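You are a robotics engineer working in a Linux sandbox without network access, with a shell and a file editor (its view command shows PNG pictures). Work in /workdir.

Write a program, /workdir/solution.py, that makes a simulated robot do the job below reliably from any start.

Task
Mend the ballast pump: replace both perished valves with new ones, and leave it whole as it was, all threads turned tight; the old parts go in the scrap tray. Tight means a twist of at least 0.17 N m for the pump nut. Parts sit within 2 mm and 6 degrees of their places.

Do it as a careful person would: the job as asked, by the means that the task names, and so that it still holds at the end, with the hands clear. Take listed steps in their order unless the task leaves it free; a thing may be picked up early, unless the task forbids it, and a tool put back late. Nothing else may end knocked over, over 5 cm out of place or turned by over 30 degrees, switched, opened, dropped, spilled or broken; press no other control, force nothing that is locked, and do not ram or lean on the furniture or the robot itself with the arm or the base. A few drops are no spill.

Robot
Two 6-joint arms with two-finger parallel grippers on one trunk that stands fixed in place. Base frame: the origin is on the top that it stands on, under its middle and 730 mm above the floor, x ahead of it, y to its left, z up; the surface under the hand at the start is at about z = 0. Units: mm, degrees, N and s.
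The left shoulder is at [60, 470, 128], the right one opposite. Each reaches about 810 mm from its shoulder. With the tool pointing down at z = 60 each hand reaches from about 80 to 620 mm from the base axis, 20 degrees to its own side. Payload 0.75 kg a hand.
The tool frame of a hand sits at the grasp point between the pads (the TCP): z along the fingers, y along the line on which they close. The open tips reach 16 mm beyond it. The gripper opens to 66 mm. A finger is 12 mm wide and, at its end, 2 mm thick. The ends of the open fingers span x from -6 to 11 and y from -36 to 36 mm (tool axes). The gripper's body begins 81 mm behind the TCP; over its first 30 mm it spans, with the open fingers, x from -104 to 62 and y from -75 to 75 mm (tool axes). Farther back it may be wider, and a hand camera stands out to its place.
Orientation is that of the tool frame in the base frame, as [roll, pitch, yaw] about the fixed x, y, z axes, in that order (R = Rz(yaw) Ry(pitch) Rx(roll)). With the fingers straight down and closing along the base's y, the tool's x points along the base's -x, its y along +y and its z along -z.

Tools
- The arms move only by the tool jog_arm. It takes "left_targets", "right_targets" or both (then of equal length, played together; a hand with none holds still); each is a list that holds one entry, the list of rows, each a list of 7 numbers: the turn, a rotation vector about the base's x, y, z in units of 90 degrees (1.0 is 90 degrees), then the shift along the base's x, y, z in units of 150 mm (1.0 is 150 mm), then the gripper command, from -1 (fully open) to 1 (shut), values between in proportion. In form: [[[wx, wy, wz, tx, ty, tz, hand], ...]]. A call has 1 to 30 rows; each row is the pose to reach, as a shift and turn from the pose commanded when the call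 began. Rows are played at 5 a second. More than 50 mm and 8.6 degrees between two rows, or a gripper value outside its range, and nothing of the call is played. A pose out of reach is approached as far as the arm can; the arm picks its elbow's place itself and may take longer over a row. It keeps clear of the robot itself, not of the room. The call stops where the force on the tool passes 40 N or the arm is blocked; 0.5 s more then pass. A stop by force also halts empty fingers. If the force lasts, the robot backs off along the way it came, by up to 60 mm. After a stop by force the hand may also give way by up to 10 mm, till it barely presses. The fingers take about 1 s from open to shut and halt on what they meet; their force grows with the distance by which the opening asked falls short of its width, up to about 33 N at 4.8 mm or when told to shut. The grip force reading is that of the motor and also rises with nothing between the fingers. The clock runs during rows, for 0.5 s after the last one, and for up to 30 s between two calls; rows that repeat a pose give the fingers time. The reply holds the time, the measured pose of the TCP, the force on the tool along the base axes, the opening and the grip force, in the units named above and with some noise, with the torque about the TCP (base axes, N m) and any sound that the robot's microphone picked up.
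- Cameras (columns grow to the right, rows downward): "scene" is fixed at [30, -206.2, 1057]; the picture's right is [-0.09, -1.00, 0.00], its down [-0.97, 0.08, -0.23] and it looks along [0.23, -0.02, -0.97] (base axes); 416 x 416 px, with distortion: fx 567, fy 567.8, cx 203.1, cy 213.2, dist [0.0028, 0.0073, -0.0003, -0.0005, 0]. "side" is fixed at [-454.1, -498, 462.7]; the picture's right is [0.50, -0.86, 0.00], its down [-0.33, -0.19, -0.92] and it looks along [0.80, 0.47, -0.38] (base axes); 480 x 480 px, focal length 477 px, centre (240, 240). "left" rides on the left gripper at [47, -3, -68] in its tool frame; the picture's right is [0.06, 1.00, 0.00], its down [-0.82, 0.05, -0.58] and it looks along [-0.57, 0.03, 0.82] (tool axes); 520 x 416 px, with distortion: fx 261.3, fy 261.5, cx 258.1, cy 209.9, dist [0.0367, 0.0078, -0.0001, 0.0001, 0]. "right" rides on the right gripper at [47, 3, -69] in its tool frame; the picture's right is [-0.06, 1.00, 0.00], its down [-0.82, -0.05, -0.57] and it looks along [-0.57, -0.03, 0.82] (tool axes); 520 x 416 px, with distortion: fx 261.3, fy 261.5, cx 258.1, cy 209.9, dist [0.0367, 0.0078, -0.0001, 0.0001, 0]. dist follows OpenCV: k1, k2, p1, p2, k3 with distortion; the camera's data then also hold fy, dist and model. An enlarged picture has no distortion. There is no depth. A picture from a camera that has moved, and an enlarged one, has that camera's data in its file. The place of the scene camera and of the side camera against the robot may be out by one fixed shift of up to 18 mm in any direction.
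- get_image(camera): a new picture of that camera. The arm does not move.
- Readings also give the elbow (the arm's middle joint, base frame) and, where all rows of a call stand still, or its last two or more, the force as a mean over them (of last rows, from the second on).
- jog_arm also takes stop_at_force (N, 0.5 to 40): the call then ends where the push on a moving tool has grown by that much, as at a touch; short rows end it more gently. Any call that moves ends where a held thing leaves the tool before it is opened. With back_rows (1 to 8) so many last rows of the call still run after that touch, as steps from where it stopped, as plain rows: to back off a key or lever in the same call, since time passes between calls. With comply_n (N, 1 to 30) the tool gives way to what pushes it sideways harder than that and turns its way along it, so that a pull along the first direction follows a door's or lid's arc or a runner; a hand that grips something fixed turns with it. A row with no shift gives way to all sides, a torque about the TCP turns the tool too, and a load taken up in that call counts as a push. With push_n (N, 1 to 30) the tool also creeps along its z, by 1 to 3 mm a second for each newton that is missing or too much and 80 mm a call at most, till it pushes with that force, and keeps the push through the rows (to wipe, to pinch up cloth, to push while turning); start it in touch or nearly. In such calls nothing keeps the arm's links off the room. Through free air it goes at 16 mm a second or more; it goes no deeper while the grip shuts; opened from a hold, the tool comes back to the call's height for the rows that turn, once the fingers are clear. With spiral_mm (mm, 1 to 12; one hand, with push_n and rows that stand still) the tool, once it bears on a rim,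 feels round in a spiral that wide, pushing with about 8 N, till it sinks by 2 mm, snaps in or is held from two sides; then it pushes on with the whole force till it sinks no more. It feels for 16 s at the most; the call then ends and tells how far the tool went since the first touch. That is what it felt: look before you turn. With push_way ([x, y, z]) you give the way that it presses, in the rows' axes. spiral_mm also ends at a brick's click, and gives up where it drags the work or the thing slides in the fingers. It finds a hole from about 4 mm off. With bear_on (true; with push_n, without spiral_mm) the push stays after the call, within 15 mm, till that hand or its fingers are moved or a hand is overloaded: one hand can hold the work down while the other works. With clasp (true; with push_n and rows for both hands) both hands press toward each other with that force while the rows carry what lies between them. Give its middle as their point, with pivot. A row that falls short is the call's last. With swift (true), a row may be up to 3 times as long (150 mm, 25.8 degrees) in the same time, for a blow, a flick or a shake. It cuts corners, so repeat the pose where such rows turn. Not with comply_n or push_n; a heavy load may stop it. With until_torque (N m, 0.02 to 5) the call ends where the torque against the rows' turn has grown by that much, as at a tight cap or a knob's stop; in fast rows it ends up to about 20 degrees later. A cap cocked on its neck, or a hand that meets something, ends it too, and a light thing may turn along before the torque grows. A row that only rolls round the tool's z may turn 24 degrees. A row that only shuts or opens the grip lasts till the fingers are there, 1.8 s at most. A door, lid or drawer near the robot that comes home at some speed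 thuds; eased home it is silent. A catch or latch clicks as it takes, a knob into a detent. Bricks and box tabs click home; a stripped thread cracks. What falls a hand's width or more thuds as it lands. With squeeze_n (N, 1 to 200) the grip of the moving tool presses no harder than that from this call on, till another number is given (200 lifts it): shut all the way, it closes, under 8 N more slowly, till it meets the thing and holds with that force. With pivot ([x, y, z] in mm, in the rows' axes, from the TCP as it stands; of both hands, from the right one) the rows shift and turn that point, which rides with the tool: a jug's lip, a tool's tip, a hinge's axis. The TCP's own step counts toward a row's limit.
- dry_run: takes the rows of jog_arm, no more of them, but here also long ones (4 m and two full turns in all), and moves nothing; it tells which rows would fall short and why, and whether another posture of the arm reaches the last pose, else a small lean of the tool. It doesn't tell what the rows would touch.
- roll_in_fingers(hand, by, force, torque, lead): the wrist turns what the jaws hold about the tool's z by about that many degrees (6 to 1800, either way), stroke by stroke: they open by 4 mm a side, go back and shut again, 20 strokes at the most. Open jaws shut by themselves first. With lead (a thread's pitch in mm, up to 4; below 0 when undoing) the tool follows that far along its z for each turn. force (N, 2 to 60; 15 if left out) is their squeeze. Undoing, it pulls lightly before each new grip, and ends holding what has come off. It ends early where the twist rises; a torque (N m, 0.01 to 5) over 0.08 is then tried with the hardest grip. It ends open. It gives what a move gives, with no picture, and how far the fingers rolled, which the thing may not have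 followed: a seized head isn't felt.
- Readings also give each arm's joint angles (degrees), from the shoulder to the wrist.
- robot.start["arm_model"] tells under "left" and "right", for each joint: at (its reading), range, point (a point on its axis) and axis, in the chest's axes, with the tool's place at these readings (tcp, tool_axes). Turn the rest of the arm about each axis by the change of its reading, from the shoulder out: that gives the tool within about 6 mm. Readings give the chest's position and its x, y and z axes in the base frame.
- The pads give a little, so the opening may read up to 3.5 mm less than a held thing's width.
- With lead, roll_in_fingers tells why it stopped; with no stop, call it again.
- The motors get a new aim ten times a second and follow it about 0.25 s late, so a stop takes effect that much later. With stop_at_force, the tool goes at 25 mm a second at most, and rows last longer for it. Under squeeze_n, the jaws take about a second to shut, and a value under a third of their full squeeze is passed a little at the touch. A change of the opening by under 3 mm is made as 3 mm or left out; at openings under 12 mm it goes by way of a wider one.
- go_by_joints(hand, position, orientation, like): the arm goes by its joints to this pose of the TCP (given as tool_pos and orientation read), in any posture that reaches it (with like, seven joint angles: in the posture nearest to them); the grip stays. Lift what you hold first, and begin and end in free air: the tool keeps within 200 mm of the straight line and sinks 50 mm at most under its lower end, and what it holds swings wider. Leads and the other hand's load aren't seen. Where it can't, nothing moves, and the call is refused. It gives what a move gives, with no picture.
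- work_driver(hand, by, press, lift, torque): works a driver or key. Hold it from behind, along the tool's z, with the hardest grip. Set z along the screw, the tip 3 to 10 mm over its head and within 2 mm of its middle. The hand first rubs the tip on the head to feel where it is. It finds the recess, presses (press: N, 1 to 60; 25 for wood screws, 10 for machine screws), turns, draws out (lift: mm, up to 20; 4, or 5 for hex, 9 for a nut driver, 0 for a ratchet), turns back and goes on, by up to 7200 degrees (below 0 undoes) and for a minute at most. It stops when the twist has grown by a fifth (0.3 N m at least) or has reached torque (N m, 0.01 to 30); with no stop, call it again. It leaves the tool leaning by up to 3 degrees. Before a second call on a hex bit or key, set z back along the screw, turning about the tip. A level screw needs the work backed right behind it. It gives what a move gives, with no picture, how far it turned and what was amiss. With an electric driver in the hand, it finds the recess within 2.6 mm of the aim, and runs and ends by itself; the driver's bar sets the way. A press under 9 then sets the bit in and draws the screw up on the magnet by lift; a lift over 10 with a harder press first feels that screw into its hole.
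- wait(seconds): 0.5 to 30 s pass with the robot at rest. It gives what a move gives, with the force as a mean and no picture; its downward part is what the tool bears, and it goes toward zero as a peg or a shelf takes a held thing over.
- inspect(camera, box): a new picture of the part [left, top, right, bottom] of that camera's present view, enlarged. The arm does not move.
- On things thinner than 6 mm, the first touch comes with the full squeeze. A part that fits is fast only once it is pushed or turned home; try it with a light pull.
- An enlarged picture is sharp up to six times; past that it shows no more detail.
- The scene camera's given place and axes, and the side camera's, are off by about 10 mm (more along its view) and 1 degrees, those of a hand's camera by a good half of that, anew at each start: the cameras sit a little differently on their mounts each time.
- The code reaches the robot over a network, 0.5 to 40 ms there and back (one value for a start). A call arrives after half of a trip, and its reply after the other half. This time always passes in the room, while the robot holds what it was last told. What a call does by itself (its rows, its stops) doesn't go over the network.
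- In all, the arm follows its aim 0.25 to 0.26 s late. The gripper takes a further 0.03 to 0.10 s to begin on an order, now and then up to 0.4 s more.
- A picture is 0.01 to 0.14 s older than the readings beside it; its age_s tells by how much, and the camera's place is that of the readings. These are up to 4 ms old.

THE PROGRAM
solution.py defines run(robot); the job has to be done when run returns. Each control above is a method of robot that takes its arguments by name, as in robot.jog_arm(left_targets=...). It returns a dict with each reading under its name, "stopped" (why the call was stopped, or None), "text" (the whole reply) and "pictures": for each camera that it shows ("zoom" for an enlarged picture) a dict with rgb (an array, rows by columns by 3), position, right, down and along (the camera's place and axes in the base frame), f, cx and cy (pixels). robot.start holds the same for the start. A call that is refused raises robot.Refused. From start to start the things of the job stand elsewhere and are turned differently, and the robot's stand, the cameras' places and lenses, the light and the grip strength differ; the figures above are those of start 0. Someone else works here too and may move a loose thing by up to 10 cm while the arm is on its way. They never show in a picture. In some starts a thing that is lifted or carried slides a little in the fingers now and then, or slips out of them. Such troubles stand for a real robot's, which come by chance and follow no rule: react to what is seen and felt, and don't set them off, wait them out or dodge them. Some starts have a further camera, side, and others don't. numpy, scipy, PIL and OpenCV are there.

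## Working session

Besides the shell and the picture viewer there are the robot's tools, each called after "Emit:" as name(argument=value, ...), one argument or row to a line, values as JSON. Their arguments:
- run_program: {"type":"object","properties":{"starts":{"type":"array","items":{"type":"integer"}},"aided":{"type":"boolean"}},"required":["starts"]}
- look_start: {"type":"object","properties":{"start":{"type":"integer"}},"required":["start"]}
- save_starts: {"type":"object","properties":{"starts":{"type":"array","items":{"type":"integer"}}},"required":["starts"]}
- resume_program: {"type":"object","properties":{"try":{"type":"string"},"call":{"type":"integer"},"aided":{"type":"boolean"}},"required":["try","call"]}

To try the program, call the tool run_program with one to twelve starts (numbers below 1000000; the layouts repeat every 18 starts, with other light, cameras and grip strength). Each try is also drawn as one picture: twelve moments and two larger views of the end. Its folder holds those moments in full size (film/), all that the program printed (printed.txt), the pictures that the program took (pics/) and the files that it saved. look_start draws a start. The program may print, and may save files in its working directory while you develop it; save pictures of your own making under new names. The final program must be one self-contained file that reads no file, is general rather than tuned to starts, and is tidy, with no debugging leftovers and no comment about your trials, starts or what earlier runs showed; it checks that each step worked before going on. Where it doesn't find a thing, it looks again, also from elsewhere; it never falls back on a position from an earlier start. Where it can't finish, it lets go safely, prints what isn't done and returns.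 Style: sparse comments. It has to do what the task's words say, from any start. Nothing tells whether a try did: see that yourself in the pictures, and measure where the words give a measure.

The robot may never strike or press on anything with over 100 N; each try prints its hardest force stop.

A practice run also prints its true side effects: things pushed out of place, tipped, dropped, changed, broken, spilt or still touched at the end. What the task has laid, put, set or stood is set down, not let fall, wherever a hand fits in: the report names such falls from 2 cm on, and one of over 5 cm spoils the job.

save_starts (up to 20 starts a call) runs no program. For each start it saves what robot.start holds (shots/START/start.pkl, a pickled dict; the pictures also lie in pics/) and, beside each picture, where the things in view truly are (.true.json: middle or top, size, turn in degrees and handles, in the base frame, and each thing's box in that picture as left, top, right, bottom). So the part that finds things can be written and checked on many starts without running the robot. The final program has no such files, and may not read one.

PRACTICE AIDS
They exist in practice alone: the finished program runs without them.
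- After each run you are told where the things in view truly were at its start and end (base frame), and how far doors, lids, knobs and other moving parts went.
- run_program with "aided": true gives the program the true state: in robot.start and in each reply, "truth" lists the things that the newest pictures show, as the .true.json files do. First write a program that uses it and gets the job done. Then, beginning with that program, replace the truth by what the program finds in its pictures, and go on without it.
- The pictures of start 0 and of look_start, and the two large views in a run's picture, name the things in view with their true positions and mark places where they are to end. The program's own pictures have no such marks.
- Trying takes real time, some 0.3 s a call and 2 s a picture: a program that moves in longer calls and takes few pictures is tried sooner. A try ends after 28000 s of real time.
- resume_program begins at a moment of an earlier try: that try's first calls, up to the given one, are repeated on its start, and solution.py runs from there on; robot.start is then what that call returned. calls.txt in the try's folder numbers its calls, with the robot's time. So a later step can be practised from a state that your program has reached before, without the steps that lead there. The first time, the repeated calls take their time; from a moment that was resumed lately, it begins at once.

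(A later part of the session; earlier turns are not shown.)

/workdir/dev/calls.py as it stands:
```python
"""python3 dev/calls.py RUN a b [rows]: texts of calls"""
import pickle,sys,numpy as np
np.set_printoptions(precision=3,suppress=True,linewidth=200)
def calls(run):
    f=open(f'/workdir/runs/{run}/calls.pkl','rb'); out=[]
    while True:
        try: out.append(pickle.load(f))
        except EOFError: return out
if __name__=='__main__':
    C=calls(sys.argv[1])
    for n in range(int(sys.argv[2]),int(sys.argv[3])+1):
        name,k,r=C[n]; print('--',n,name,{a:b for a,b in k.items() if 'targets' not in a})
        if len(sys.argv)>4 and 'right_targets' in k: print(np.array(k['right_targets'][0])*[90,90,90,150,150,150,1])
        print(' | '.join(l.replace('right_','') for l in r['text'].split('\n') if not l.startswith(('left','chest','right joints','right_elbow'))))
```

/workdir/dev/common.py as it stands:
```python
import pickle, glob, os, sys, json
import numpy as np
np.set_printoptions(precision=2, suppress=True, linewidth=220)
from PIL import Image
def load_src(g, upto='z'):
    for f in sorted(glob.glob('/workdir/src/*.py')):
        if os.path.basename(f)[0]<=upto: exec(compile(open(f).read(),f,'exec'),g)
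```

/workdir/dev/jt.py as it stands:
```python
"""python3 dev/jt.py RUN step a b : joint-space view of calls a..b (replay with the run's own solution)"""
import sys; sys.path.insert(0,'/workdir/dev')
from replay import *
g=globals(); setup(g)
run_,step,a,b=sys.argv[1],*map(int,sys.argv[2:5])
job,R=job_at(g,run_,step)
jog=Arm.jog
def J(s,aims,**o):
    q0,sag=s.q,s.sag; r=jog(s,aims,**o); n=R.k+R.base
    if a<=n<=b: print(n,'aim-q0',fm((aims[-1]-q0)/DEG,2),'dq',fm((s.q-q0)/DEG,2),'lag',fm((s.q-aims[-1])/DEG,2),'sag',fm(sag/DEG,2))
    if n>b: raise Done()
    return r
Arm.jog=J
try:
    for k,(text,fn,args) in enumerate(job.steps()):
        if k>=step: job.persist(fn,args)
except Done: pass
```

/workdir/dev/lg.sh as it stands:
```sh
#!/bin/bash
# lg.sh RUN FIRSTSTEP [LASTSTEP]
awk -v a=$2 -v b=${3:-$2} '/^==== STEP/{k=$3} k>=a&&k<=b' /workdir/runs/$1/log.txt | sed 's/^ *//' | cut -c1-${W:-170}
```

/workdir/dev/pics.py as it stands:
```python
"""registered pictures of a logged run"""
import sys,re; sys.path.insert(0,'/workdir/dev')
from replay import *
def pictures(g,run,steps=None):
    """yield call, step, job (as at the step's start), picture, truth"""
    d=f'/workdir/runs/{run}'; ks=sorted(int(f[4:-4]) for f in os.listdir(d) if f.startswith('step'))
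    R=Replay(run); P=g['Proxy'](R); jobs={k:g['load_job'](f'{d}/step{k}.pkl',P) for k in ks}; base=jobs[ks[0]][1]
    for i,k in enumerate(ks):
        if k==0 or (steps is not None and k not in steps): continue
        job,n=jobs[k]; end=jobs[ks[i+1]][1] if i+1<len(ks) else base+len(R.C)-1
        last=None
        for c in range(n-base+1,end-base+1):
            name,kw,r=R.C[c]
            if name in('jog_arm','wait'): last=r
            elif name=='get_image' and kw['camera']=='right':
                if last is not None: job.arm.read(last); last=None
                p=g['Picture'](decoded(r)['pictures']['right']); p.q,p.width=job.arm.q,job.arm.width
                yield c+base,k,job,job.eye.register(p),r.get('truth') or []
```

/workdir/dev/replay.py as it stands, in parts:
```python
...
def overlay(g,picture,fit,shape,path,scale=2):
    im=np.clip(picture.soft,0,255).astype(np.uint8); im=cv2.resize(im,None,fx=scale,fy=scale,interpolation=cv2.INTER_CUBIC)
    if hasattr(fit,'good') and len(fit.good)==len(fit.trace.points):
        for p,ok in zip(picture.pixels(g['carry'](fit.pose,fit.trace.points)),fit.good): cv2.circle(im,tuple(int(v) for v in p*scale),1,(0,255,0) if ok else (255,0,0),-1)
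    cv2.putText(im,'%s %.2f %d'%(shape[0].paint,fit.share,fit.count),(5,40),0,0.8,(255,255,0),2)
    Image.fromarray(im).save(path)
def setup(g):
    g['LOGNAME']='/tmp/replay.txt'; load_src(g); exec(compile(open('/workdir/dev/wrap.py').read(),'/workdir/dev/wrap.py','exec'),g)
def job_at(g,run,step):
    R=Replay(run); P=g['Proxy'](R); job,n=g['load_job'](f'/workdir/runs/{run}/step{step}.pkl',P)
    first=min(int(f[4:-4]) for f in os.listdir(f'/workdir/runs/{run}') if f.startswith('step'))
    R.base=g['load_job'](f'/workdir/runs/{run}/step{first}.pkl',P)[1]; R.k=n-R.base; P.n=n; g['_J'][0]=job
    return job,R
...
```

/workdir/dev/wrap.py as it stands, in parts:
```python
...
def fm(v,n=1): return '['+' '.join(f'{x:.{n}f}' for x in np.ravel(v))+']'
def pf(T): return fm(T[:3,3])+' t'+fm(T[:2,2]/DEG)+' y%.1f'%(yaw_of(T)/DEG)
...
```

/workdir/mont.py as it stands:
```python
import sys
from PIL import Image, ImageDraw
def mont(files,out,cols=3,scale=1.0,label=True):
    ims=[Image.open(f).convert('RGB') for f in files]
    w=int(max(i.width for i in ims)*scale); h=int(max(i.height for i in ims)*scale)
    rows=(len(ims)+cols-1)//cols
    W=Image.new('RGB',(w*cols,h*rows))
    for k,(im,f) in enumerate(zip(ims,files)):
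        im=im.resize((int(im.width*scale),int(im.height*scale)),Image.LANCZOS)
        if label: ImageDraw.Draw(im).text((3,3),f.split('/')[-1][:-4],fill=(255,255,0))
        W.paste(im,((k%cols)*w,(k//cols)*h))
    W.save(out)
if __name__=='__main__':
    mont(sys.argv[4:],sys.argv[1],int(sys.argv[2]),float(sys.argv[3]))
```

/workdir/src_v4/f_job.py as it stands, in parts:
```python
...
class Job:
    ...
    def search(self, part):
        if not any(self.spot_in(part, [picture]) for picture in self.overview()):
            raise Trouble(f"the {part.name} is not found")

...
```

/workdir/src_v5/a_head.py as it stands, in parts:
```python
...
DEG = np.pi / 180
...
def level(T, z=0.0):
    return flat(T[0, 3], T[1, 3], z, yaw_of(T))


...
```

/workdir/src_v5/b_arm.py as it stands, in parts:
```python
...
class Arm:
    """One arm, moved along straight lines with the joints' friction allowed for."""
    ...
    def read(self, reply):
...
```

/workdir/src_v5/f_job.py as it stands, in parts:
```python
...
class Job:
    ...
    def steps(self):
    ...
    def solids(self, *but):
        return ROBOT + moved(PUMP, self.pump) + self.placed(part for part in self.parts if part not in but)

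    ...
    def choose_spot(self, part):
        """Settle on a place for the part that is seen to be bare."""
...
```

View /tmp/m.png

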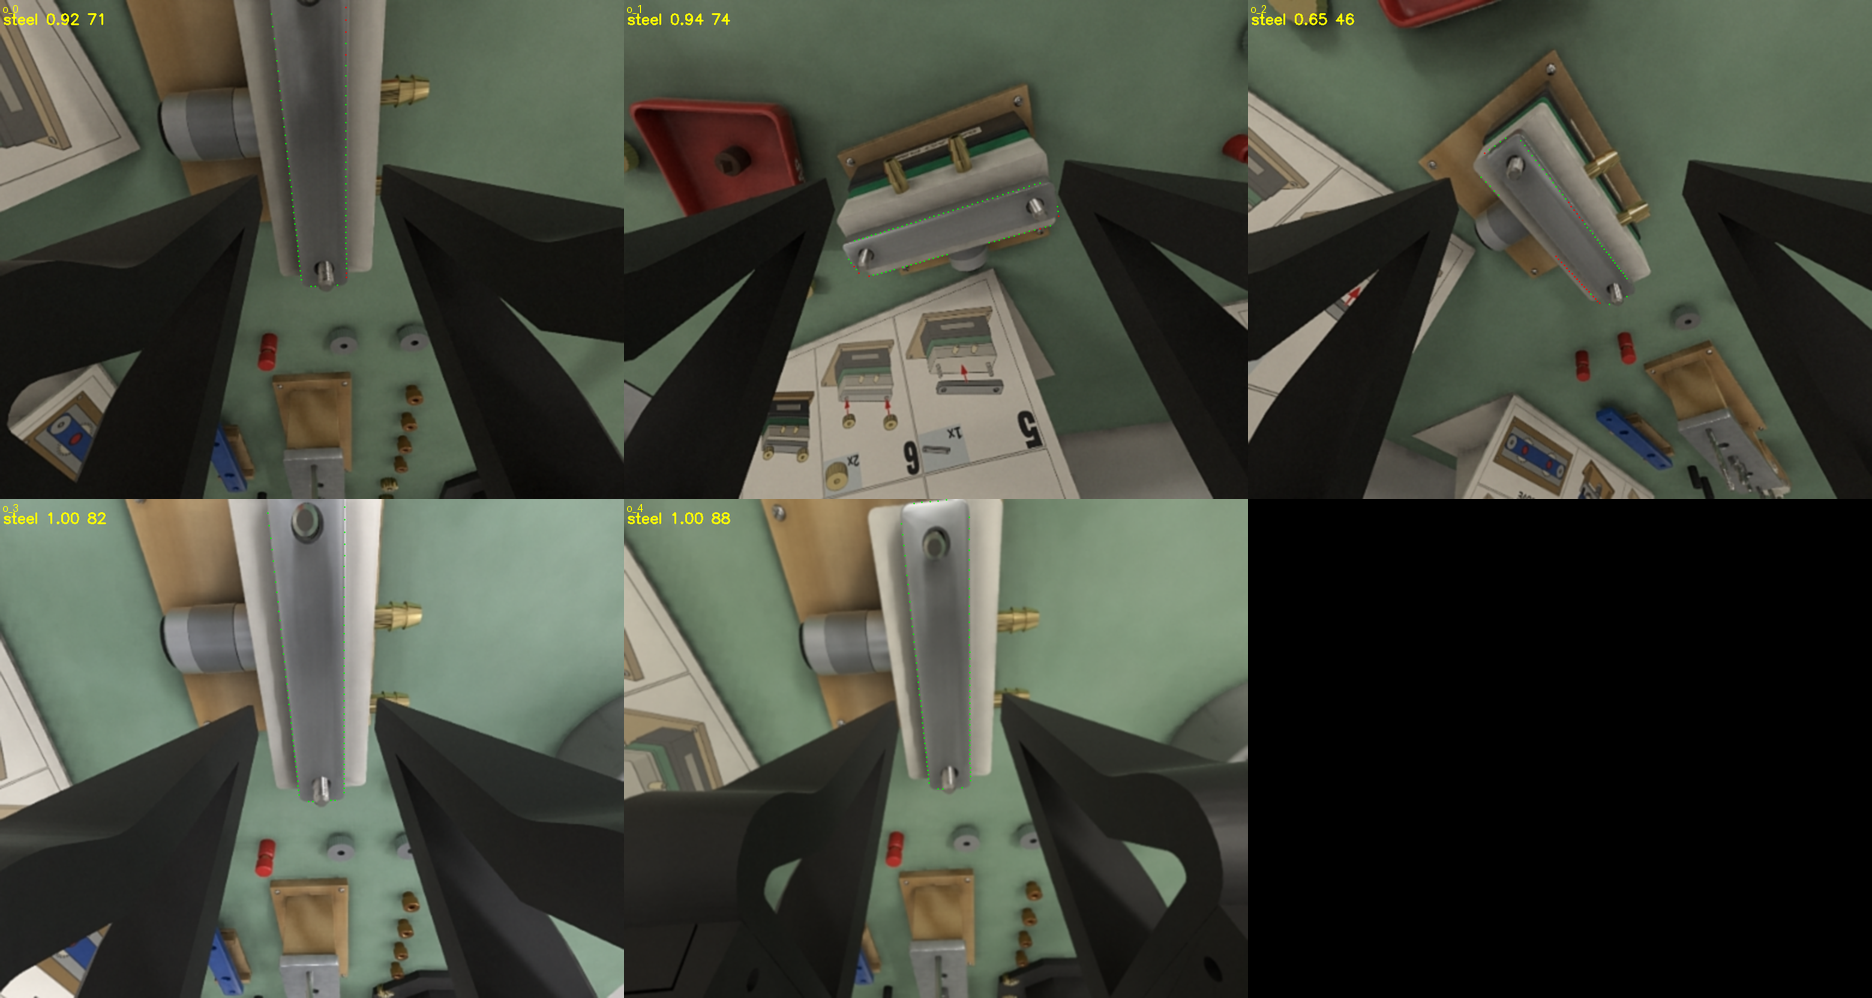

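```bash
cd /workdir && dev/lg.sh 028_start95 14 | grep -v "^#" | sed -n 1,60p | cut -c1-150; echo; dev/lg.sh 028_start104 13 | grep -v "^#" | sed -n 1,24p | cut -c1-150; echo; dev/lg.sh 028_start90 3 | sed -n 1,22p | cut -c1-150
```

```text
==== STEP 14 at call 802: screw on a nut
> screw_on nut
> mount nut
> take nut
> reach_for nut
> best_grasp nut
= best_grasp nut upright bench [96.3 -267.6 -0.0] t[0.0 0.0] y-168.7  cpu 0.3 
> locate nut
fit #806 brass share 0.91 n 29 d [0.1 0.3 0.1 -0.0 -0.0 -0.2] at [96.3 -267.9 0.1] t[0.0 -0.0] y-168.9
= locate nut upright bench [96.3 -267.9 0.1] t[0.0 0.0] y-168.7 True cpu 0.3 [([94.0, -269.0, 7.0], 97.0, 0), ([220.0, -145.0, 96.0], 33.0, 0)]
> locate nut
fit #809 brass share 0.98 n 43 d [0.2 -0.5 0.0 0.0 -0.0 -4.7] at [96.0 -267.5 0.0] t[-0.0 0.0] y-173.4
= locate nut upright bench [96.0 -267.5 0.0] t[0.0 0.0] y-168.7 True cpu 0.3 [([94.0, -269.0, 7.0], 97.0, 0), ([220.0, -145.0, 96.0], 33.0, 0)]
> descend
> lower
= reach_for nut upright bench [96.0 -267.5 0.0] t[0.0 0.0] y-168.7  cpu 1.0 
> close_on nut
= close_on nut upright bench [96.0 -267.5 0.0] t[0.0 0.0] y-168.7  cpu 0.0 
= take nut upright hand [0.6 0.0 19.7] t[0.0 0.0] y45.0  cpu 1.0 
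> check_hold nut
fit #822 brass share 0.31 n 11 d [-2.8 -0.0 6.2 0.0 1.5 -0.0] at [224.2 -50.0 114.9] t[-0.7 -1.3] y-120.1
= check_hold nut upright hand [0.6 0.0 19.7] t[0.0 0.0] y45.0 False cpu 0.0 [([218.0, -56.0, 120.0], 98.0, 18), ([220.0, -145.0, 96.0], 33.0, 0)]
TROUBLE in mount the nut is not seen in the hand
TROUBLE in screw_on the nut is not seen in the hand
> recover
> screw_on nut
> mount nut
> take nut
= take nut upright hand [0.6 0.0 19.7] t[0.0 0.0] y45.0  cpu 0.0 
> check_hold nut
fit #826 brass share 0.38 n 14 d [-3.1 -0.2 6.4 0.0 1.7 -0.0] at [223.8 -48.7 117.0] t[-0.8 -1.4] y-120.1
= check_hold nut upright hand [0.6 0.0 19.7] t[0.0 0.0] y45.0 False cpu 0.0 [([218.0, -55.0, 122.0], 98.0, 18), ([220.0, -145.0, 96.0], 33.0, 0)]
TROUBLE in mount the nut is not seen in the hand
TROUBLE in screw_on the nut is not seen in the hand
> recover
> park nut
> choose_spot nut
> plan_parking
> plan_spot nut
= plan_spot nut upright hand [0.6 0.0 19.7] t[0.0 0.0] y45.0  cpu 1.2 
= choose_spot nut upright hand [0.6 0.0 19.7] t[0.0 0.0] y45.0  cpu 1.6 
> take nut
= take nut upright hand [0.6 0.0 19.7] t[0.0 0.0] y45.0  cpu 0.0 
> set_down nut
> check_hold nut
fit #831 brass share 0.32 n 12 d [-2.9 -0.1 6.3 0.0 1.4 -0.0] at [108.3 -156.9 36.3] t[-0.1 -1.5] y-90.0
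= check_hold nut upright hand [0.6 0.0 19.7] t[0.0 0.0] y45.0 False cpu 0.1 [([106.0, -164.0, 41.0], 128.0, 18), ([220.0, -145.0, 96.0], 33.0, 0)]
> lower
> let_go nut
= let_go nut upright bench [108.4 -157.7 0.0] t[0.0 -0.0] y-135.1  cpu 0.0 [([106.0, -165.0, 7.0], 126.0, 0), ([220.0, -145.0, 96.0], 33.0, 0)]
= set_down nut upright bench [108.4 -157.7 0.0] t[0.0 -0.0] y-135.1  cpu 0.2 
> locate nut
fit #841 brass share 0.89 n 40 d [3.9 3.7 0.2 0.0 -0.0 5.5] at [108.3 -163.1 0.2] t[0.0 0.0] y-129.6
= locate nut upright bench [108.3 -163.1 0.2] t[0.0 0.0] y-135.1 True cpu 0.3 [([106.0, -165.0, 7.0], 126.0, 0), ([220.0, -145.0, 96.0], 33.0, 0)]
= park nut upright bench [108.3 -163.1 0.2] t[0.0 0.0] y-135.1  cpu 2.0 
> examine nut
> look_round nut
= look_round nut upright bench [108.3 -163.1 0.2] t[0.0 0.0] y-135.1  cpu 1.0 
> enter nut
= enter nut upright bench [107.2 -162.2 0.0] t[0.0 -0.0] y-137.4  cpu 0.0 

==== STEP 13 at call 640: screw on a nut
> screw_on nut
> mount nut
> take nut
> reach_for nut
> best_grasp nut
= best_grasp nut upright bench [107.0 -269.0 0.2] t[0.0 0.0] y-161.1  cpu 0.3 
> locate nut
fit #644 brass share 0.65 n 22 d [-1.4 0.6 -0.0 -0.0 0.0 -2.0] at [108.6 -269.1 -0.0] t[0.0 -0.0] y-163.1
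= locate nut upright bench [108.6 -269.1 -0.0] t[0.0 0.0] y-161.1 True cpu 0.2 [([284.0, 29.0, 7.0], 9.0, 0), ([98.0, -266.0, 7.0], 103.0, 0)]
> locate nut
fit #649 brass share 0.41 n 20 d [0.6 -0.1 -0.0 -0.0 -0.0 0.5] at [107.9 -269.2 -0.0] t[0.0 -0.0] y-160.6
> spot_in nut
fit #649 brass share 0.43 n 21 d [0.2 0.1 -0.0 -0.0 -0.0 0.2] at [107.9 -269.2 -0.0] t[0.0 -0.0] y-160.9
= spot_in nut upright bench [108.6 -269.1 -0.0] t[0.0 0.0] y-161.1 False cpu 0.1 [([284.0, 29.0, 7.0], 9.0, 0), ([98.0, -266.0, 7.0], 103.0, 0)]
> look_again nut
> spot_in nut
= spot_in nut upright bench [108.6 -269.1 -0.0] t[0.0 0.0] y-161.1 False cpu 0.1 [([284.0, 29.0, 7.0], 9.0, 0), ([98.0, -266.0, 7.0], 103.0, 0)]
> spot_in nut
= spot_in nut upright bench [108.6 -269.1 -0.0] t[0.0 0.0] y-161.1 False cpu 0.1 [([284.0, 29.0, 7.0], 9.0, 0), ([98.0, -266.0, 7.0], 103.0, 0)]
> spot_in nut
fit #658 brass share 0.00 n 0 d [0.0 0.0 0.0 0.0 0.0 0.0] at [107.8 -269.2 0.0] t[0.0 -0.0] y-161.1
= spot_in nut upright bench [108.6 -269.1 -0.0] t[0.0 0.0] y-161.1 False cpu 0.1 [([284.0, 29.0, 7.0], 9.0, 0), ([98.0, -266.0, 7.0], 103.0, 0)]
> hunt nut

==== STEP 3 at call 196: take off the clamp bar
> park clamp bar
> choose_spot clamp bar
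#197 346.5s [78.5 95.0 151.6] t[-0.6 -1.0] y-60.8 j6 -59.3/-59.2 F [-3.5 -6.4 -4.0] T -0.00 w 35.4 0.0  
TROUBLE in choose_spot a pose is out of reach
TROUBLE in park a pose is out of reach
> recover
#198 347.6s [78.6 95.0 152.0] t[-0.6 -1.0] y-60.8 j6 -59.3/-59.3 F [-3.3 -4.7 -2.8] T -0.03 w 35.4 0.0  
#199 348.5s [78.9 95.8 160.2] t[-0.3 -0.5] y-60.8 j6 -59.3/-59.3 F [1.7 2.1 2.2] T -0.03 w 35.4 0.1  
> examine clamp bar
> look_round clamp bar
#200 353.6s [-46.2 9.9 156.1] t[-0.3 -0.5] y164.3 j6 83.8/83.7 F [3.8 8.1 1.0] T -0.01 w 66.1 0.1  
#202 356.9s [-22.8 -39.5 156.9] t[0.4 0.4] y-121.0 j6 3.0/2.5 F [3.9 8.0 0.5] T 0.01 w 66.1 0.0  
#204 360.2s [32.3 -32.5 154.6] t[-0.3 0.1] y-45.7 j6 -78.5/-78.7 F [-3.7 -6.2 -3.2] T -0.02 w 66.1 0.1  
#206 363.5s [39.7 23.3 154.3] t[-0.3 -0.1] y29.2 j6 -150.1/-150.3 F [-4.2 -7.6 -2.0] T -0.02 w 66.1 0.1  
= look_round clamp bar upright pump [0.0 0.0 81.0] t[0.0 0.0] y0.0  cpu 0.7 
> enter clamp bar
= enter clamp bar upright pump [0.0 0.0 81.0] t[0.0 0.0] y0.0  cpu 0.0 
= examine clamp bar upright pump [0.0 0.0 81.0] t[0.0 0.0] y0.0 True cpu 4.6 [([270.0, -100.0, 86.0], -90.0, 0)]
EXAM #207 clamp bar near [273 -95 80] -> ('upright', 'pump', '[272.8 -95.0 85.0] t[-0.1 -0.0] y0.8') [([270.0, -100.0, 86.0], -90.0, 0)] cpu 5
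> park clamp bar
> choose_spot clamp bar
```

```bash
cd /workdir && cat > /tmp/a.py <<'E'
import sys; sys.path.insert(0,'/workdir/dev')
from pics import *
g=globals(); setup(g)
ims=[]
for run,step,cs in (('028_start95',14,(809,822,831)),('028_start104',13,(644,649,652,658))):
  for c,k,job,p,truth in pictures(g,run,[step]):
    if c in cs:
        nut=job.nuts[step-13]
        fit=Fit(p,nut.shape,level(nut.at),ON_BENCH,job.solids(nut))
        overlay(g,p,fit,nut.shape,f'/tmp/o_{len(ims)}.png',2); ims.append(f'/tmp/o_{len(ims)}.png')
os.system('python3 /workdir/mont.py /tmp/m.png 3 0.6 '+' '.join(ims))
E
python3 /tmp/a.py; dev/lg.sh 028_start95 14 | sed -n '/#809 /,/#822 /p' | grep "^#"
```

```text
#810 1191.6s [-126.6 -167.0 39.3] t[0.3 0.4] y-123.4 j6 23.9/23.3 F [0.4 0.2 2.6] T -0.01 w 35.0 0.1  
#811 1192.8s [-126.4 -169.5 37.2] t[-0.0 -0.0] y-123.8 j6 23.7/23.1 F [-0.8 0.2 3.2] T 0.04 w 35.0 0.0  
#812 1194.1s [-126.1 -170.2 31.6] t[-0.0 -0.1] y-123.8 j6 23.6/23.0 F [-0.8 0.8 4.2] T 0.04 w 35.0 0.0  
#813 1195.5s [-126.0 -169.7 25.2] t[-0.0 -0.1] y-123.8 j6 23.6/23.2 F [1.0 -1.0 3.2] T 0.02 w 35.0 0.0  
#814 1196.8s [-125.9 -168.9 20.3] t[-0.0 -0.0] y-123.8 j6 23.6/23.2 F [-0.1 0.5 3.5] T 0.01 w 35.0 0.0  
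#815 1197.9s [-125.5 -169.0 20.3] t[-0.1 0.0] y-124.0 j6 23.5/23.0 F [-0.9 2.8 -0.3] T 0.04 w 23.4 33.5  
#816 1199.5s [-125.8 -167.6 31.7] t[-0.1 0.2] y-123.9 j6 23.6/23.1 F [-0.7 0.2 -5.5] T -0.05 w 23.4 32.9  
#817 1200.7s [-124.9 -167.4 57.0] t[-0.1 1.0] y-123.8 j6 23.6/23.1 F [0.1 0.0 -6.4] T -0.02 w 23.4 33.2  
#818 1205.7s [0.3 39.6 119.5] t[-1.2 -2.5] y-119.4 j6 8.0/8.3 F [-8.7 -20.5 2.5] T 0.03 w 23.4 33.1  
#819 1207.0s [3.3 50.4 140.2] t[0.7 1.1] y-120.4 j6 9.4/9.4 F [2.9 6.7 0.5] T 0.05 w 23.2 32.9  
#820 1208.2s [-0.3 44.1 130.0] t[-0.2 -0.2] y-119.9 j6 8.8/8.8 F [-0.2 -0.6 0.7] T -0.01 w 23.2 33.0  
#821 1209.3s [0.5 45.8 132.3] t[-0.1 -0.0] y-119.9 j6 8.8/9.1 F [-2.4 -7.9 -2.9] T -0.03 w 23.2 33.5  
```

View /tmp/m.png

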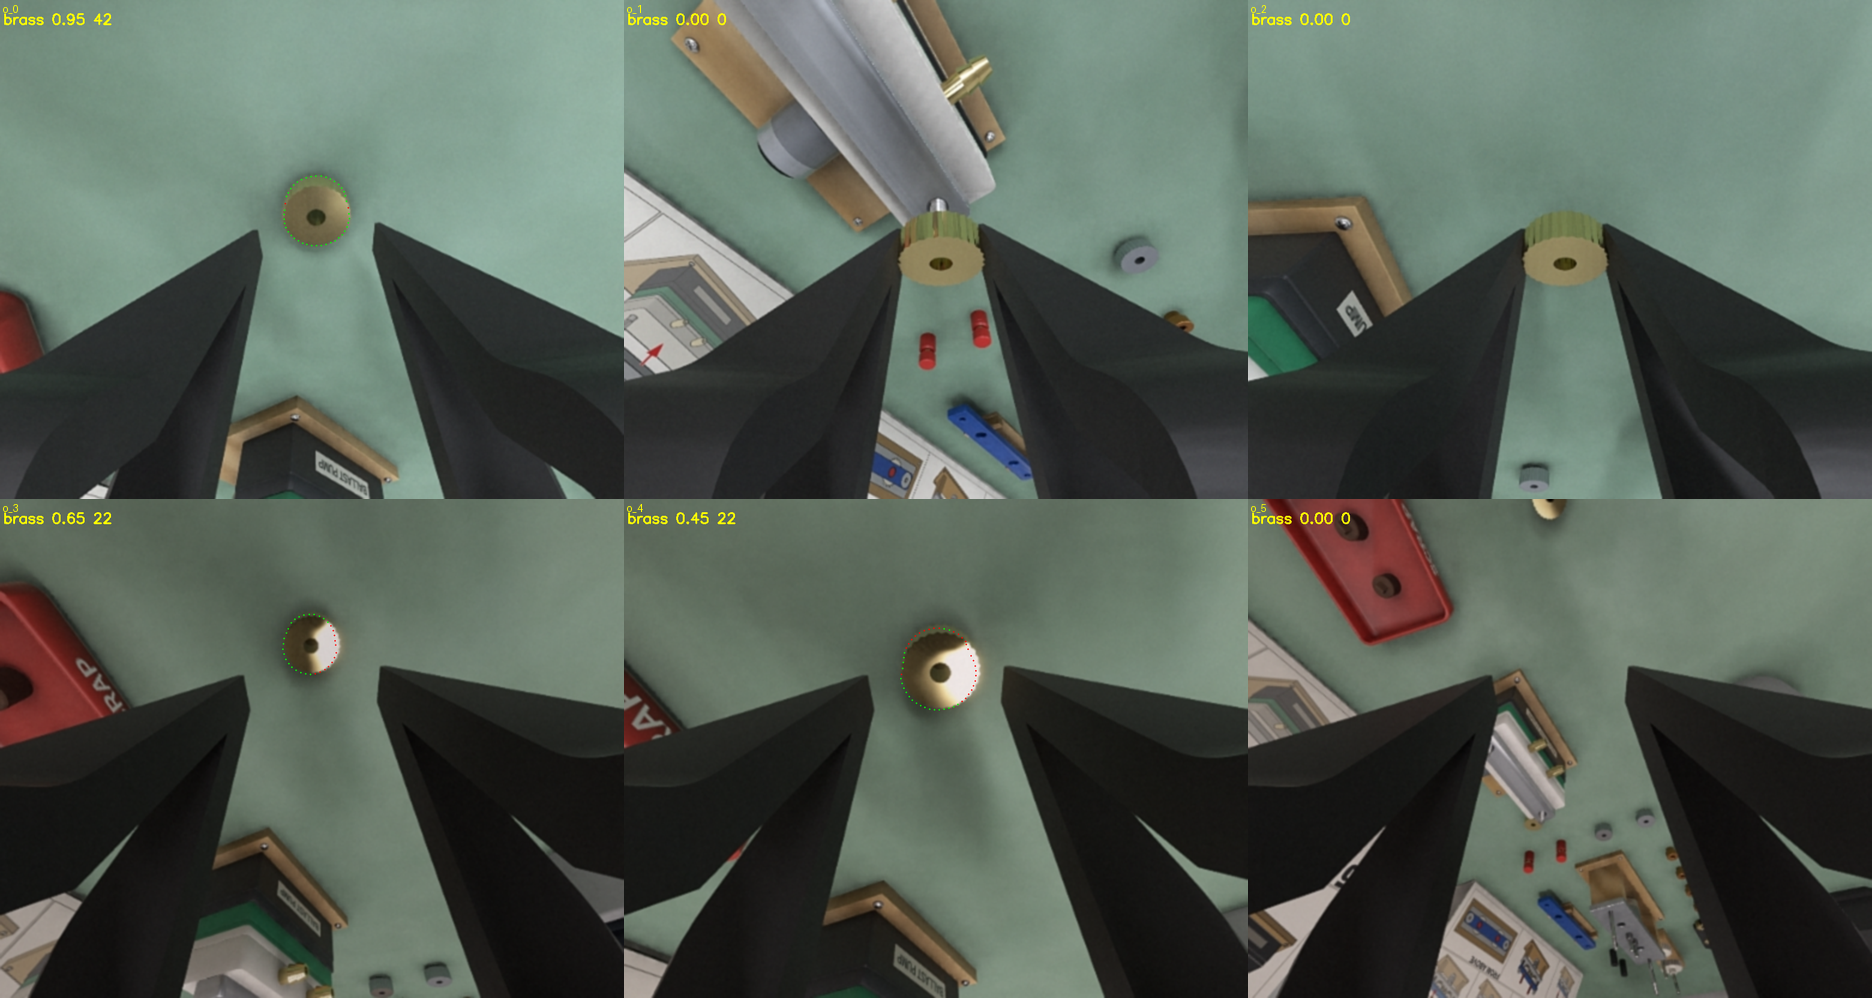

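```bash
cd /workdir && python3 dev/calls.py 028_start95 817 819 rows | cut -c1-330; python3 dev/jt.py 028_start95 14 814 821; python3 - <<'E'
import re,glob
# end-of-travel heights with a load, vs what the following settle reached
for run in sorted(glob.glob('/workdir/runs/028*')):
    L=[l.strip() for l in open(run+'/log.txt')]; out=[]
    for i,l in enumerate(L):
        if l.startswith('= take nut') and any('> mount' in x for x in L[max(0,i-70):i]):
            js=[]
            for x in L[i+1:]:
                if not x.startswith('#'): break
                m=re.search(r's \[(.*?)\].*F \[(.*?)\]',x); js.append(([float(v) for v in m.group(1).split()],[float(v) for v in m.group(2).split()]))
            near=[j for j in js if abs(j[0][0])<25 and abs(abs(j[0][1])-45)<25]
            if near: out.append('z%.0f->%.0f F%.0f'%(near[0][0][2],near[-1][0][2],abs(near[0][1][1])))
    print(run[-12:],out)
E
```

```text
-- 817 jog_arm {}
[[ 0.234 -0.044 -0.001  0.135  0.709 13.426  1.   ]
 [ 0.234 -0.045 -0.003  0.082  0.4   25.368  1.   ]
 [ 0.234 -0.045 -0.003  0.082  0.4   25.368  1.   ]]
time: 1200.7 | tool_pos: [97.1, -267.7, 56.8] | orientation: [179.8, 0.7, -123.8] | wrist_force: [0.1, 0.0, -6.4] | moment: [0.19, 0.03, -0.02] | width: 23.4 | gripper_force: 33.2 | joint angles: [79.7, -18.9, 0.0, 144.5, -0.1, 53.7, 23.6]
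-- 818 jog_arm {}
[[ -2.493   0.461   0.109   7.359   9.174  -9.462   1.   ]
 [ -2.507   0.465   0.311  14.518  20.946  -9.91    1.   ]
 [ -2.528   0.438   0.535  21.768  32.69  -10.353   1.   ]
 [ -2.697   0.484   0.735  28.754  43.908 -10.783   1.   ]
 [ -2.716   0.466   0.952  35.944  55.643 -11.214   1.   ]
 [ -2.728   0.472   1.151  43.043  67.395 -11.642   1.   ]
 [ -2.747   0.452   1.368  50.221  79.117 -12.065   1.   ]
 [ -2.759   0.456   1.566  57.302  90.861 -12.485   1.   ]
 [ -0.966  -0.154   1.65   61.547  98.876  14.289   1.   ]
 [ -0.986  -0.194   1.757  65.138 104.494  30.487   1.   ]
 [ -2.789   0.424   1.86   68.301 109.191  28.621   1.   ]
 [ -2.795   0.424   1.956  71.902 115.226  37.753   1.   ]
 [ -2.817   0.4     2.165  79.117 127.058  44.482   1.   ]
 [ -2.828   0.404   2.366  86.183 138.791  44.062   1.   ]
 [ -2.85    0.379   2.573  93.401 150.644  52.641   1.   ]
 [ -2.86    0.382   2.775 100.454 162.367  52.223   1.   ]
 [ -2.872   0.383   2.972 107.583 174.276  62.788   1.   ]
 [ -2.899   0.346   3.185 114.766 185.931  62.38    1.   ]
 [ -2.909   0.349   3.387 121.801 197.632  61.976   1.   ]
 [ -2.931   0.324   3.595 128.925 209.287  61.549   1.   ]
 [ -2.931   0.324   3.595 128.925 209.287  61.549   1.   ]
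 [ -2.931   0.324   3.595 128.925 209.287  61.549   1.   ]]
time: 1205.7 | tool_pos: [222.5, -61.1, 120.7] | orientation: [-179.4, -3.0, -119.6] | wrist_force: [-8.7, -20.5, 2.5] | mean force: [-9.4, -20.96, 2.41] | moment: [-0.13, 0.05, 0.03] | width: 23.4 | gripper_force: 33.1 | joint angles: [68.4, 20.0, 0.0, 83.3, -0.2, 79.7, 8.0]
-- 819 jog_arm {}
[[ 2.671 -1.132 -0.206 -2.475  1.932 24.891  1.   ]
 [ 3.945 -1.708 -0.49  -2.665  4.492 34.782  1.   ]
 [ 3.945 -1.708 -0.49  -2.665  4.492 34.782  1.   ]
 [ 3.945 -1.708 -0.49  -2.665  4.492 34.782  1.   ]]
time: 1207.0 | tool_pos: [225.5, -50.4, 141.4] | orientation: [-179.6, 1.1, -120.6] | wrist_force: [2.9, 6.7, 0.5] | mean force: [1.57, 2.27, -2.52] | moment: [-0.13, 0.1, 0.05] | width: 23.2 | gripper_force: 32.9 | joint angles: [68.7, 18.6, 0.0, 81.5, -0.6, 78.9, 9.4]
814 aim-q0 [-0.20 2.58 -0.04 0.15 -2.70 -0.45] dq [-0.01 1.03 0.33 0.03 -1.45 -0.01] lag [0.19 -1.55 0.36 -0.12 1.25 0.44] sag [0.44 -0.58 0.70 -0.24 1.14 0.56]
815 aim-q0 [-0.44 0.58 -0.70 0.24 -1.14 -0.56] dq [-0.23 0.01 0.01 0.14 -0.03 -0.12] lag [0.20 -0.58 0.71 -0.10 1.12 0.44] sag [0.44 -0.58 0.70 -0.24 1.14 0.56]
816 aim-q0 [-0.02 -2.17 -1.91 -0.02 1.73 -0.41] dq [0.20 -2.01 -1.11 -0.08 2.94 0.13] lag [0.22 0.16 0.80 -0.05 1.21 0.54] sag [0.44 -0.58 0.70 -0.24 1.14 0.56]
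817 aim-q0 [-0.22 -4.28 -3.33 0.05 5.20 -0.54] dq [-0.07 -4.60 -2.20 -0.01 6.02 -0.03] lag [0.16 -0.33 1.13 -0.07 0.82 0.50] sag [0.44 -0.58 0.70 -0.24 1.14 0.56]
818 aim-q0 [-11.36 39.76 -62.80 -0.21 24.31 -15.25] dq [-11.32 38.92 -61.17 -0.08 26.02 -15.58] lag [0.04 -0.84 1.63 0.13 1.72 -0.32] sag [0.28 -1.28 0.85 -0.11 0.90 0.56]
819 aim-q0 [0.56 -2.68 -2.95 -0.32 -1.17 1.44] dq [0.32 -1.46 -1.84 -0.40 -0.79 1.40] lag [-0.24 1.22 1.11 -0.08 0.38 -0.04] sag [-0.08 0.11 1.35 0.09 1.40 -0.40]
820 aim-q0 [0.29 0.76 0.79 0.37 -0.65 -0.56] dq [0.02 0.06 1.89 0.30 -0.38 -0.57] lag [-0.26 -0.69 1.09 -0.07 0.27 -0.00] sag [-0.12 0.27 0.83 -0.12 0.46 0.04]
821 aim-q0 [0.26 0.69 -2.19 -0.10 0.17 0.29] dq [-0.02 0.13 -0.65 0.00 0.30 -0.06] lag [-0.29 -0.56 1.55 0.10 0.13 -0.35] sag [-0.14 0.26 1.37 -0.03 0.19 -0.08]
Mishap: the nut is not seen in the hand
028_start101 ['z123->132 F6', 'z128->133 F8']
028_start104 ['z139->132 F10']
028_start106 ['z134->134 F7', 'z138->134 F9']
/028_start13 ['z122->131 F6', 'z121->131 F8']
/028_start90 ['z138->133 F6', 'z141->137 F10']
/028_start91 ['z135->132 F7', 'z141->131 F9']
/028_start92 ['z124->135 F8', 'z130->132 F10']
/028_start93 ['z130->134 F5', 'z135->134 F11']
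/028_start95 ['z132->131 F6', 'z120->132 F20', 'z132->135 F7', 'z126->134 F7']
/028_start96 ['z143->132 F7']
/028_start98 ['z128->130 F7', 'z138->133 F9']
/028_start99 ['z138->134 F6', 'z124->135 F7']
```

```bash
cd /workdir && python3 - <<'E'
import sys,glob; sys.path.insert(0,'dev')
from calls import calls
import re
for run in sorted(glob.glob('runs/028*')):
    r=run.split('/')[1]; C=calls(r); steps={int(m.group(2)):int(m.group(1)) for m in re.finditer(r'==== STEP (\d+) at call (\d+)',open(run+'/log.txt').read())}
    last={}; out=[]; st=0
    for n,(name,k,rep) in enumerate(C):
        st=steps.get(n,st)
        for t in rep.get('truth') or []:
            if t['name']=='new valve' and 'centre' in t and 46<t['centre'][2]<53:
                key=round(t['centre'][1]/10); v=(round((t['yaw'])%180-90),t['tilt'],t['centre'][2])
                if last.get(key)!=v: out.append(f"s{st}#{n}:{key}:{v[0]}"+(f"/t{v[1]}" if v[1] else '')+(f"/z{v[2]}" if v[2]!=50 else '')); last[key]=v
    print(r,' '.join(out))
E
```

```text
028_start101 s8#396:-12:73/t1/z51.0 s8#397:-12:73/z49.0 s8#399:-12:73 s8#410:-12:32 s8#420:-12:33 s8#421:-12:2 s8#432:-12:2/t1 s8#433:-12:-1/t1 s8#434:-12:-1 s9#474:-8:-34/t1/z52.0 s9#475:-8:-34/t1 s9#476:-8:-34/t1/z49.0 s9#477:-8:-34 s9#489:-8:-34/t1 s9#490:-8:0/t1 s9#491:-8:1
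028_start104 s8#397:-27:-89/z47.0 s8#413:-12:-7/t1/z51.0 s8#414:-12:-7/t1/z49.0 s8#415:-12:-8/t1/z49.0 s8#416:-12:-8 s8#426:-12:0 s9#473:-8:36/t1 s9#474:-8:36/t1/z49.0 s9#475:-8:36/z49.0 s9#476:-8:36 s9#487:-8:1
028_start106 s8#427:-17:-7/t1/z51.0 s8#428:-17:-7 s8#429:-17:-7/t1/z49.0 s8#430:-17:-7 s8#443:-17:-10/t1 s8#444:-17:-3/t1 s8#445:-17:-3 s8#458:-17:-4/t1 s8#459:-17:-1/t1 s8#460:-17:-2 s8#472:-17:1/z49.0 s8#473:-17:1 s9#502:-13:60/t1 s9#503:-13:60/t1/z49.0 s9#505:-13:60 s9#523:-13:59/t1 s9#524:-13:19/t1 s9#525:-13:19 s9#539:-13:1
028_start13 s8#454:-12:70/t1 s8#456:-12:70/t1/z49.0 s8#457:-12:70 s8#474:-12:30 s8#490:-12:0 s9#518:-16:38/z47.0 s9#527:-8:61 s9#528:-8:61/z49.0 s9#530:-8:61 s9#546:-8:21 s9#558:-8:0/t1 s9#559:-8:0 s10#590:-12:-1 s10#590:-8:10
028_start90 s8#401:-12:24/t1 s8#402:-12:24/t1/z49.0 s8#403:-12:24 s8#416:-12:23 s8#417:-12:1/z49.0 s8#418:-12:1 s9#446:-8:57/z51.0 s9#447:-8:57 s9#449:-8:57/z49.0 s9#450:-8:57 s9#462:-8:17 s9#475:-8:1
028_start91 s8#395:-12:24/t1/z52.0 s8#396:-12:24/t1/z49.0 s8#398:-12:24 s8#409:-12:0 s9#444:-8:-44/t1 s9#445:-8:-44/t1/z49.0 s9#447:-8:-44 s9#458:-8:-4/t1 s9#459:-8:-4 s9#469:-8:1 s9#470:-8:0
028_start92 s8#403:-12:34/z51.0 s8#404:-12:34 s8#406:-12:34/z49.0 s8#407:-12:34 s8#419:-12:1 s9#450:-8:5/t1/z52.0 s9#451:-8:5/t1/z51.0 s9#453:-8:5/t1 s9#454:-8:5 s9#468:-8:7 s9#469:-8:1
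028_start93 s8#379:-12:-28/t1/z51.0 s8#380:-12:-28/t1/z49.0 s8#382:-12:-28 s8#393:-12:0 s9#411:-15:65/z47.0 s9#427:-8:-54/t1/z51.0 s9#428:-8:-54/t1 s9#429:-8:-54/t1/z49.0 s9#431:-8:-54 s9#443:-8:-55 s9#444:-8:-15 s9#455:-8:0
028_start95 s8#436:-12:52/z52.0 s8#437:-12:52/z49.0 s8#438:-12:52/t1/z49.0 s8#439:-12:52 s8#454:-12:12 s8#466:-12:11 s8#467:-12:1 s9#505:-8:-50/t1/z51.0 s9#506:-8:-50/t1/z49.0 s9#508:-8:-50 s9#521:-8:-49 s9#522:-8:-10 s9#536:-8:-1
028_start96 s8#452:-12:-73/z51.0 s8#453:-12:-73/z49.0 s8#454:-12:-73 s8#466:-12:-73/t1 s8#467:-12:-33/t1 s8#468:-12:-33 s8#482:-12:1 s9#526:-8:56 s9#527:-8:56/z49.0 s9#528:-8:56/t1/z49.0 s9#529:-8:56 s9#540:-8:56/z49.0 s9#541:-8:16/t1 s9#542:-8:16 s9#557:-8:0
028_start98 s8#411:-14:4/z47.0 s8#420:-12:38 s8#422:-12:38/z49.0 s8#423:-12:38 s8#433:-12:-1/z51.0 s8#434:-12:-1 s9#463:-8:-60/t1/z52.0 s9#464:-8:-60/t1/z49.0 s9#466:-8:-60 s9#480:-8:-59 s9#481:-8:-19 s9#494:-8:-19/z51.0 s9#495:-8:-1/z52.0 s9#496:-8:-2 s9#508:-8:0
028_start99 s8#398:-17:-74/t1 s8#400:-17:-74/t1/z49.0 s8#401:-17:-74 s8#414:-17:-75 s8#415:-17:-35/t1 s8#416:-17:-35 s8#426:-17:0 s9#449:-14:64/z47.0 s9#457:-13:-62/z52.0 s9#458:-13:-62 s9#459:-13:-62/z49.0 s9#460:-13:-62 s9#470:-13:-62/z49.0 s9#471:-13:-22 s9#483:-13:0
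```

```bash
cd /workdir && cat > /tmp/a.py <<'E'
import sys; sys.path.insert(0,'/workdir/dev')
from replay import *
g=globals(); setup(g)
job,R=job_at(g,'028_start90',3)
import traceback
sv=Arm.solve
def S(s,T,q):
    try: return sv(s,T,q)
    except Trouble: print('fail',pf(T),fm(q/DEG)); raise
Arm.solve=S
try: job.choose_spot(job.stack[2])
except Trouble: traceback.print_exc()
print(job.arm.limits/DEG, pf(job.stack[2].spot))
E
python3 /tmp/a.py 2>&1 | tail -32
```

```text
    try: job.choose_spot(job.stack[2])
         ~~~~~~~~~~~~~~~^^^^^^^^^^^^^^
  File "/workdir/dev/wrap.py", line 48, in g
    r=f(s,*a,**k)
  File "/workdir/src/f_job.py", line 399, in choose_spot
    self.travel(shifted(part.spot @ part.grasp(ACROSS), z=150))
    ~~~~~~~~~~~^^^^^^^^^^^^^^^^^^^^^^^^^^^^^^^^^^^^^^^^^^^^^^^^
  File "/workdir/src/f_job.py", line 114, in travel
    self.go(*[arm.attainable(T) if T[2, 3] > TRAVEL + 1 else T for T in way], step=1.2 * step)
    ~~~~~~~^^^^^^^^^^^^^^^^^^^^^^^^^^^^^^^^^^^^^^^^^^^^^^^^^^^^^^^^^^^^^^^^^^^^^^^^^^^^^^^^^^^
  File "/workdir/src/f_job.py", line 88, in go
    stopped = self.arm.move(*targets, **options)
  File "/workdir/src/b_arm.py", line 136, in move
    way += self.line(target, step, way[-1] if way else None)
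           ~~~~~~~~~^^^^^^^^^^^^^^^^^^^^^^^^^^^^^^^^^^^^^^^^
  File "/workdir/src/b_arm.py", line 83, in line
    q = self.solve(nudged(nudged(start, np.r_[0, 0, 0, 0, 0, spin * share]), rest * share), q)
  File "/tmp/a.py", line 8, in S
    try: return sv(s,T,q)
                ~~^^^^^^^
  File "/workdir/src/b_arm.py", line 49, in solve
    raise Trouble("a pose is out of reach")
Trouble: a pose is out of reach
fail [359.9 18.1 155.0] t[-0.3 -0.5] y-60.0 [58.4 54.1 28.0 -0.1 98.5 -61.6]
fail [354.7 9.6 155.0] t[-0.3 -0.5] y-60.0 [58.4 51.3 33.4 -0.1 96.0 -61.6]
fail [337.2 18.7 155.0] t[-0.3 -0.5] y-60.0 [58.4 49.2 26.9 -0.1 105.1 -61.6]
[[-175.  175.]
 [-104.   70.]
 [   2.  178.]
 [-175.  175.]
 [-105.  126.]
 [-175.  175.]] [180.0 20.0 0.0] t[0.0 0.0] y30.0
```

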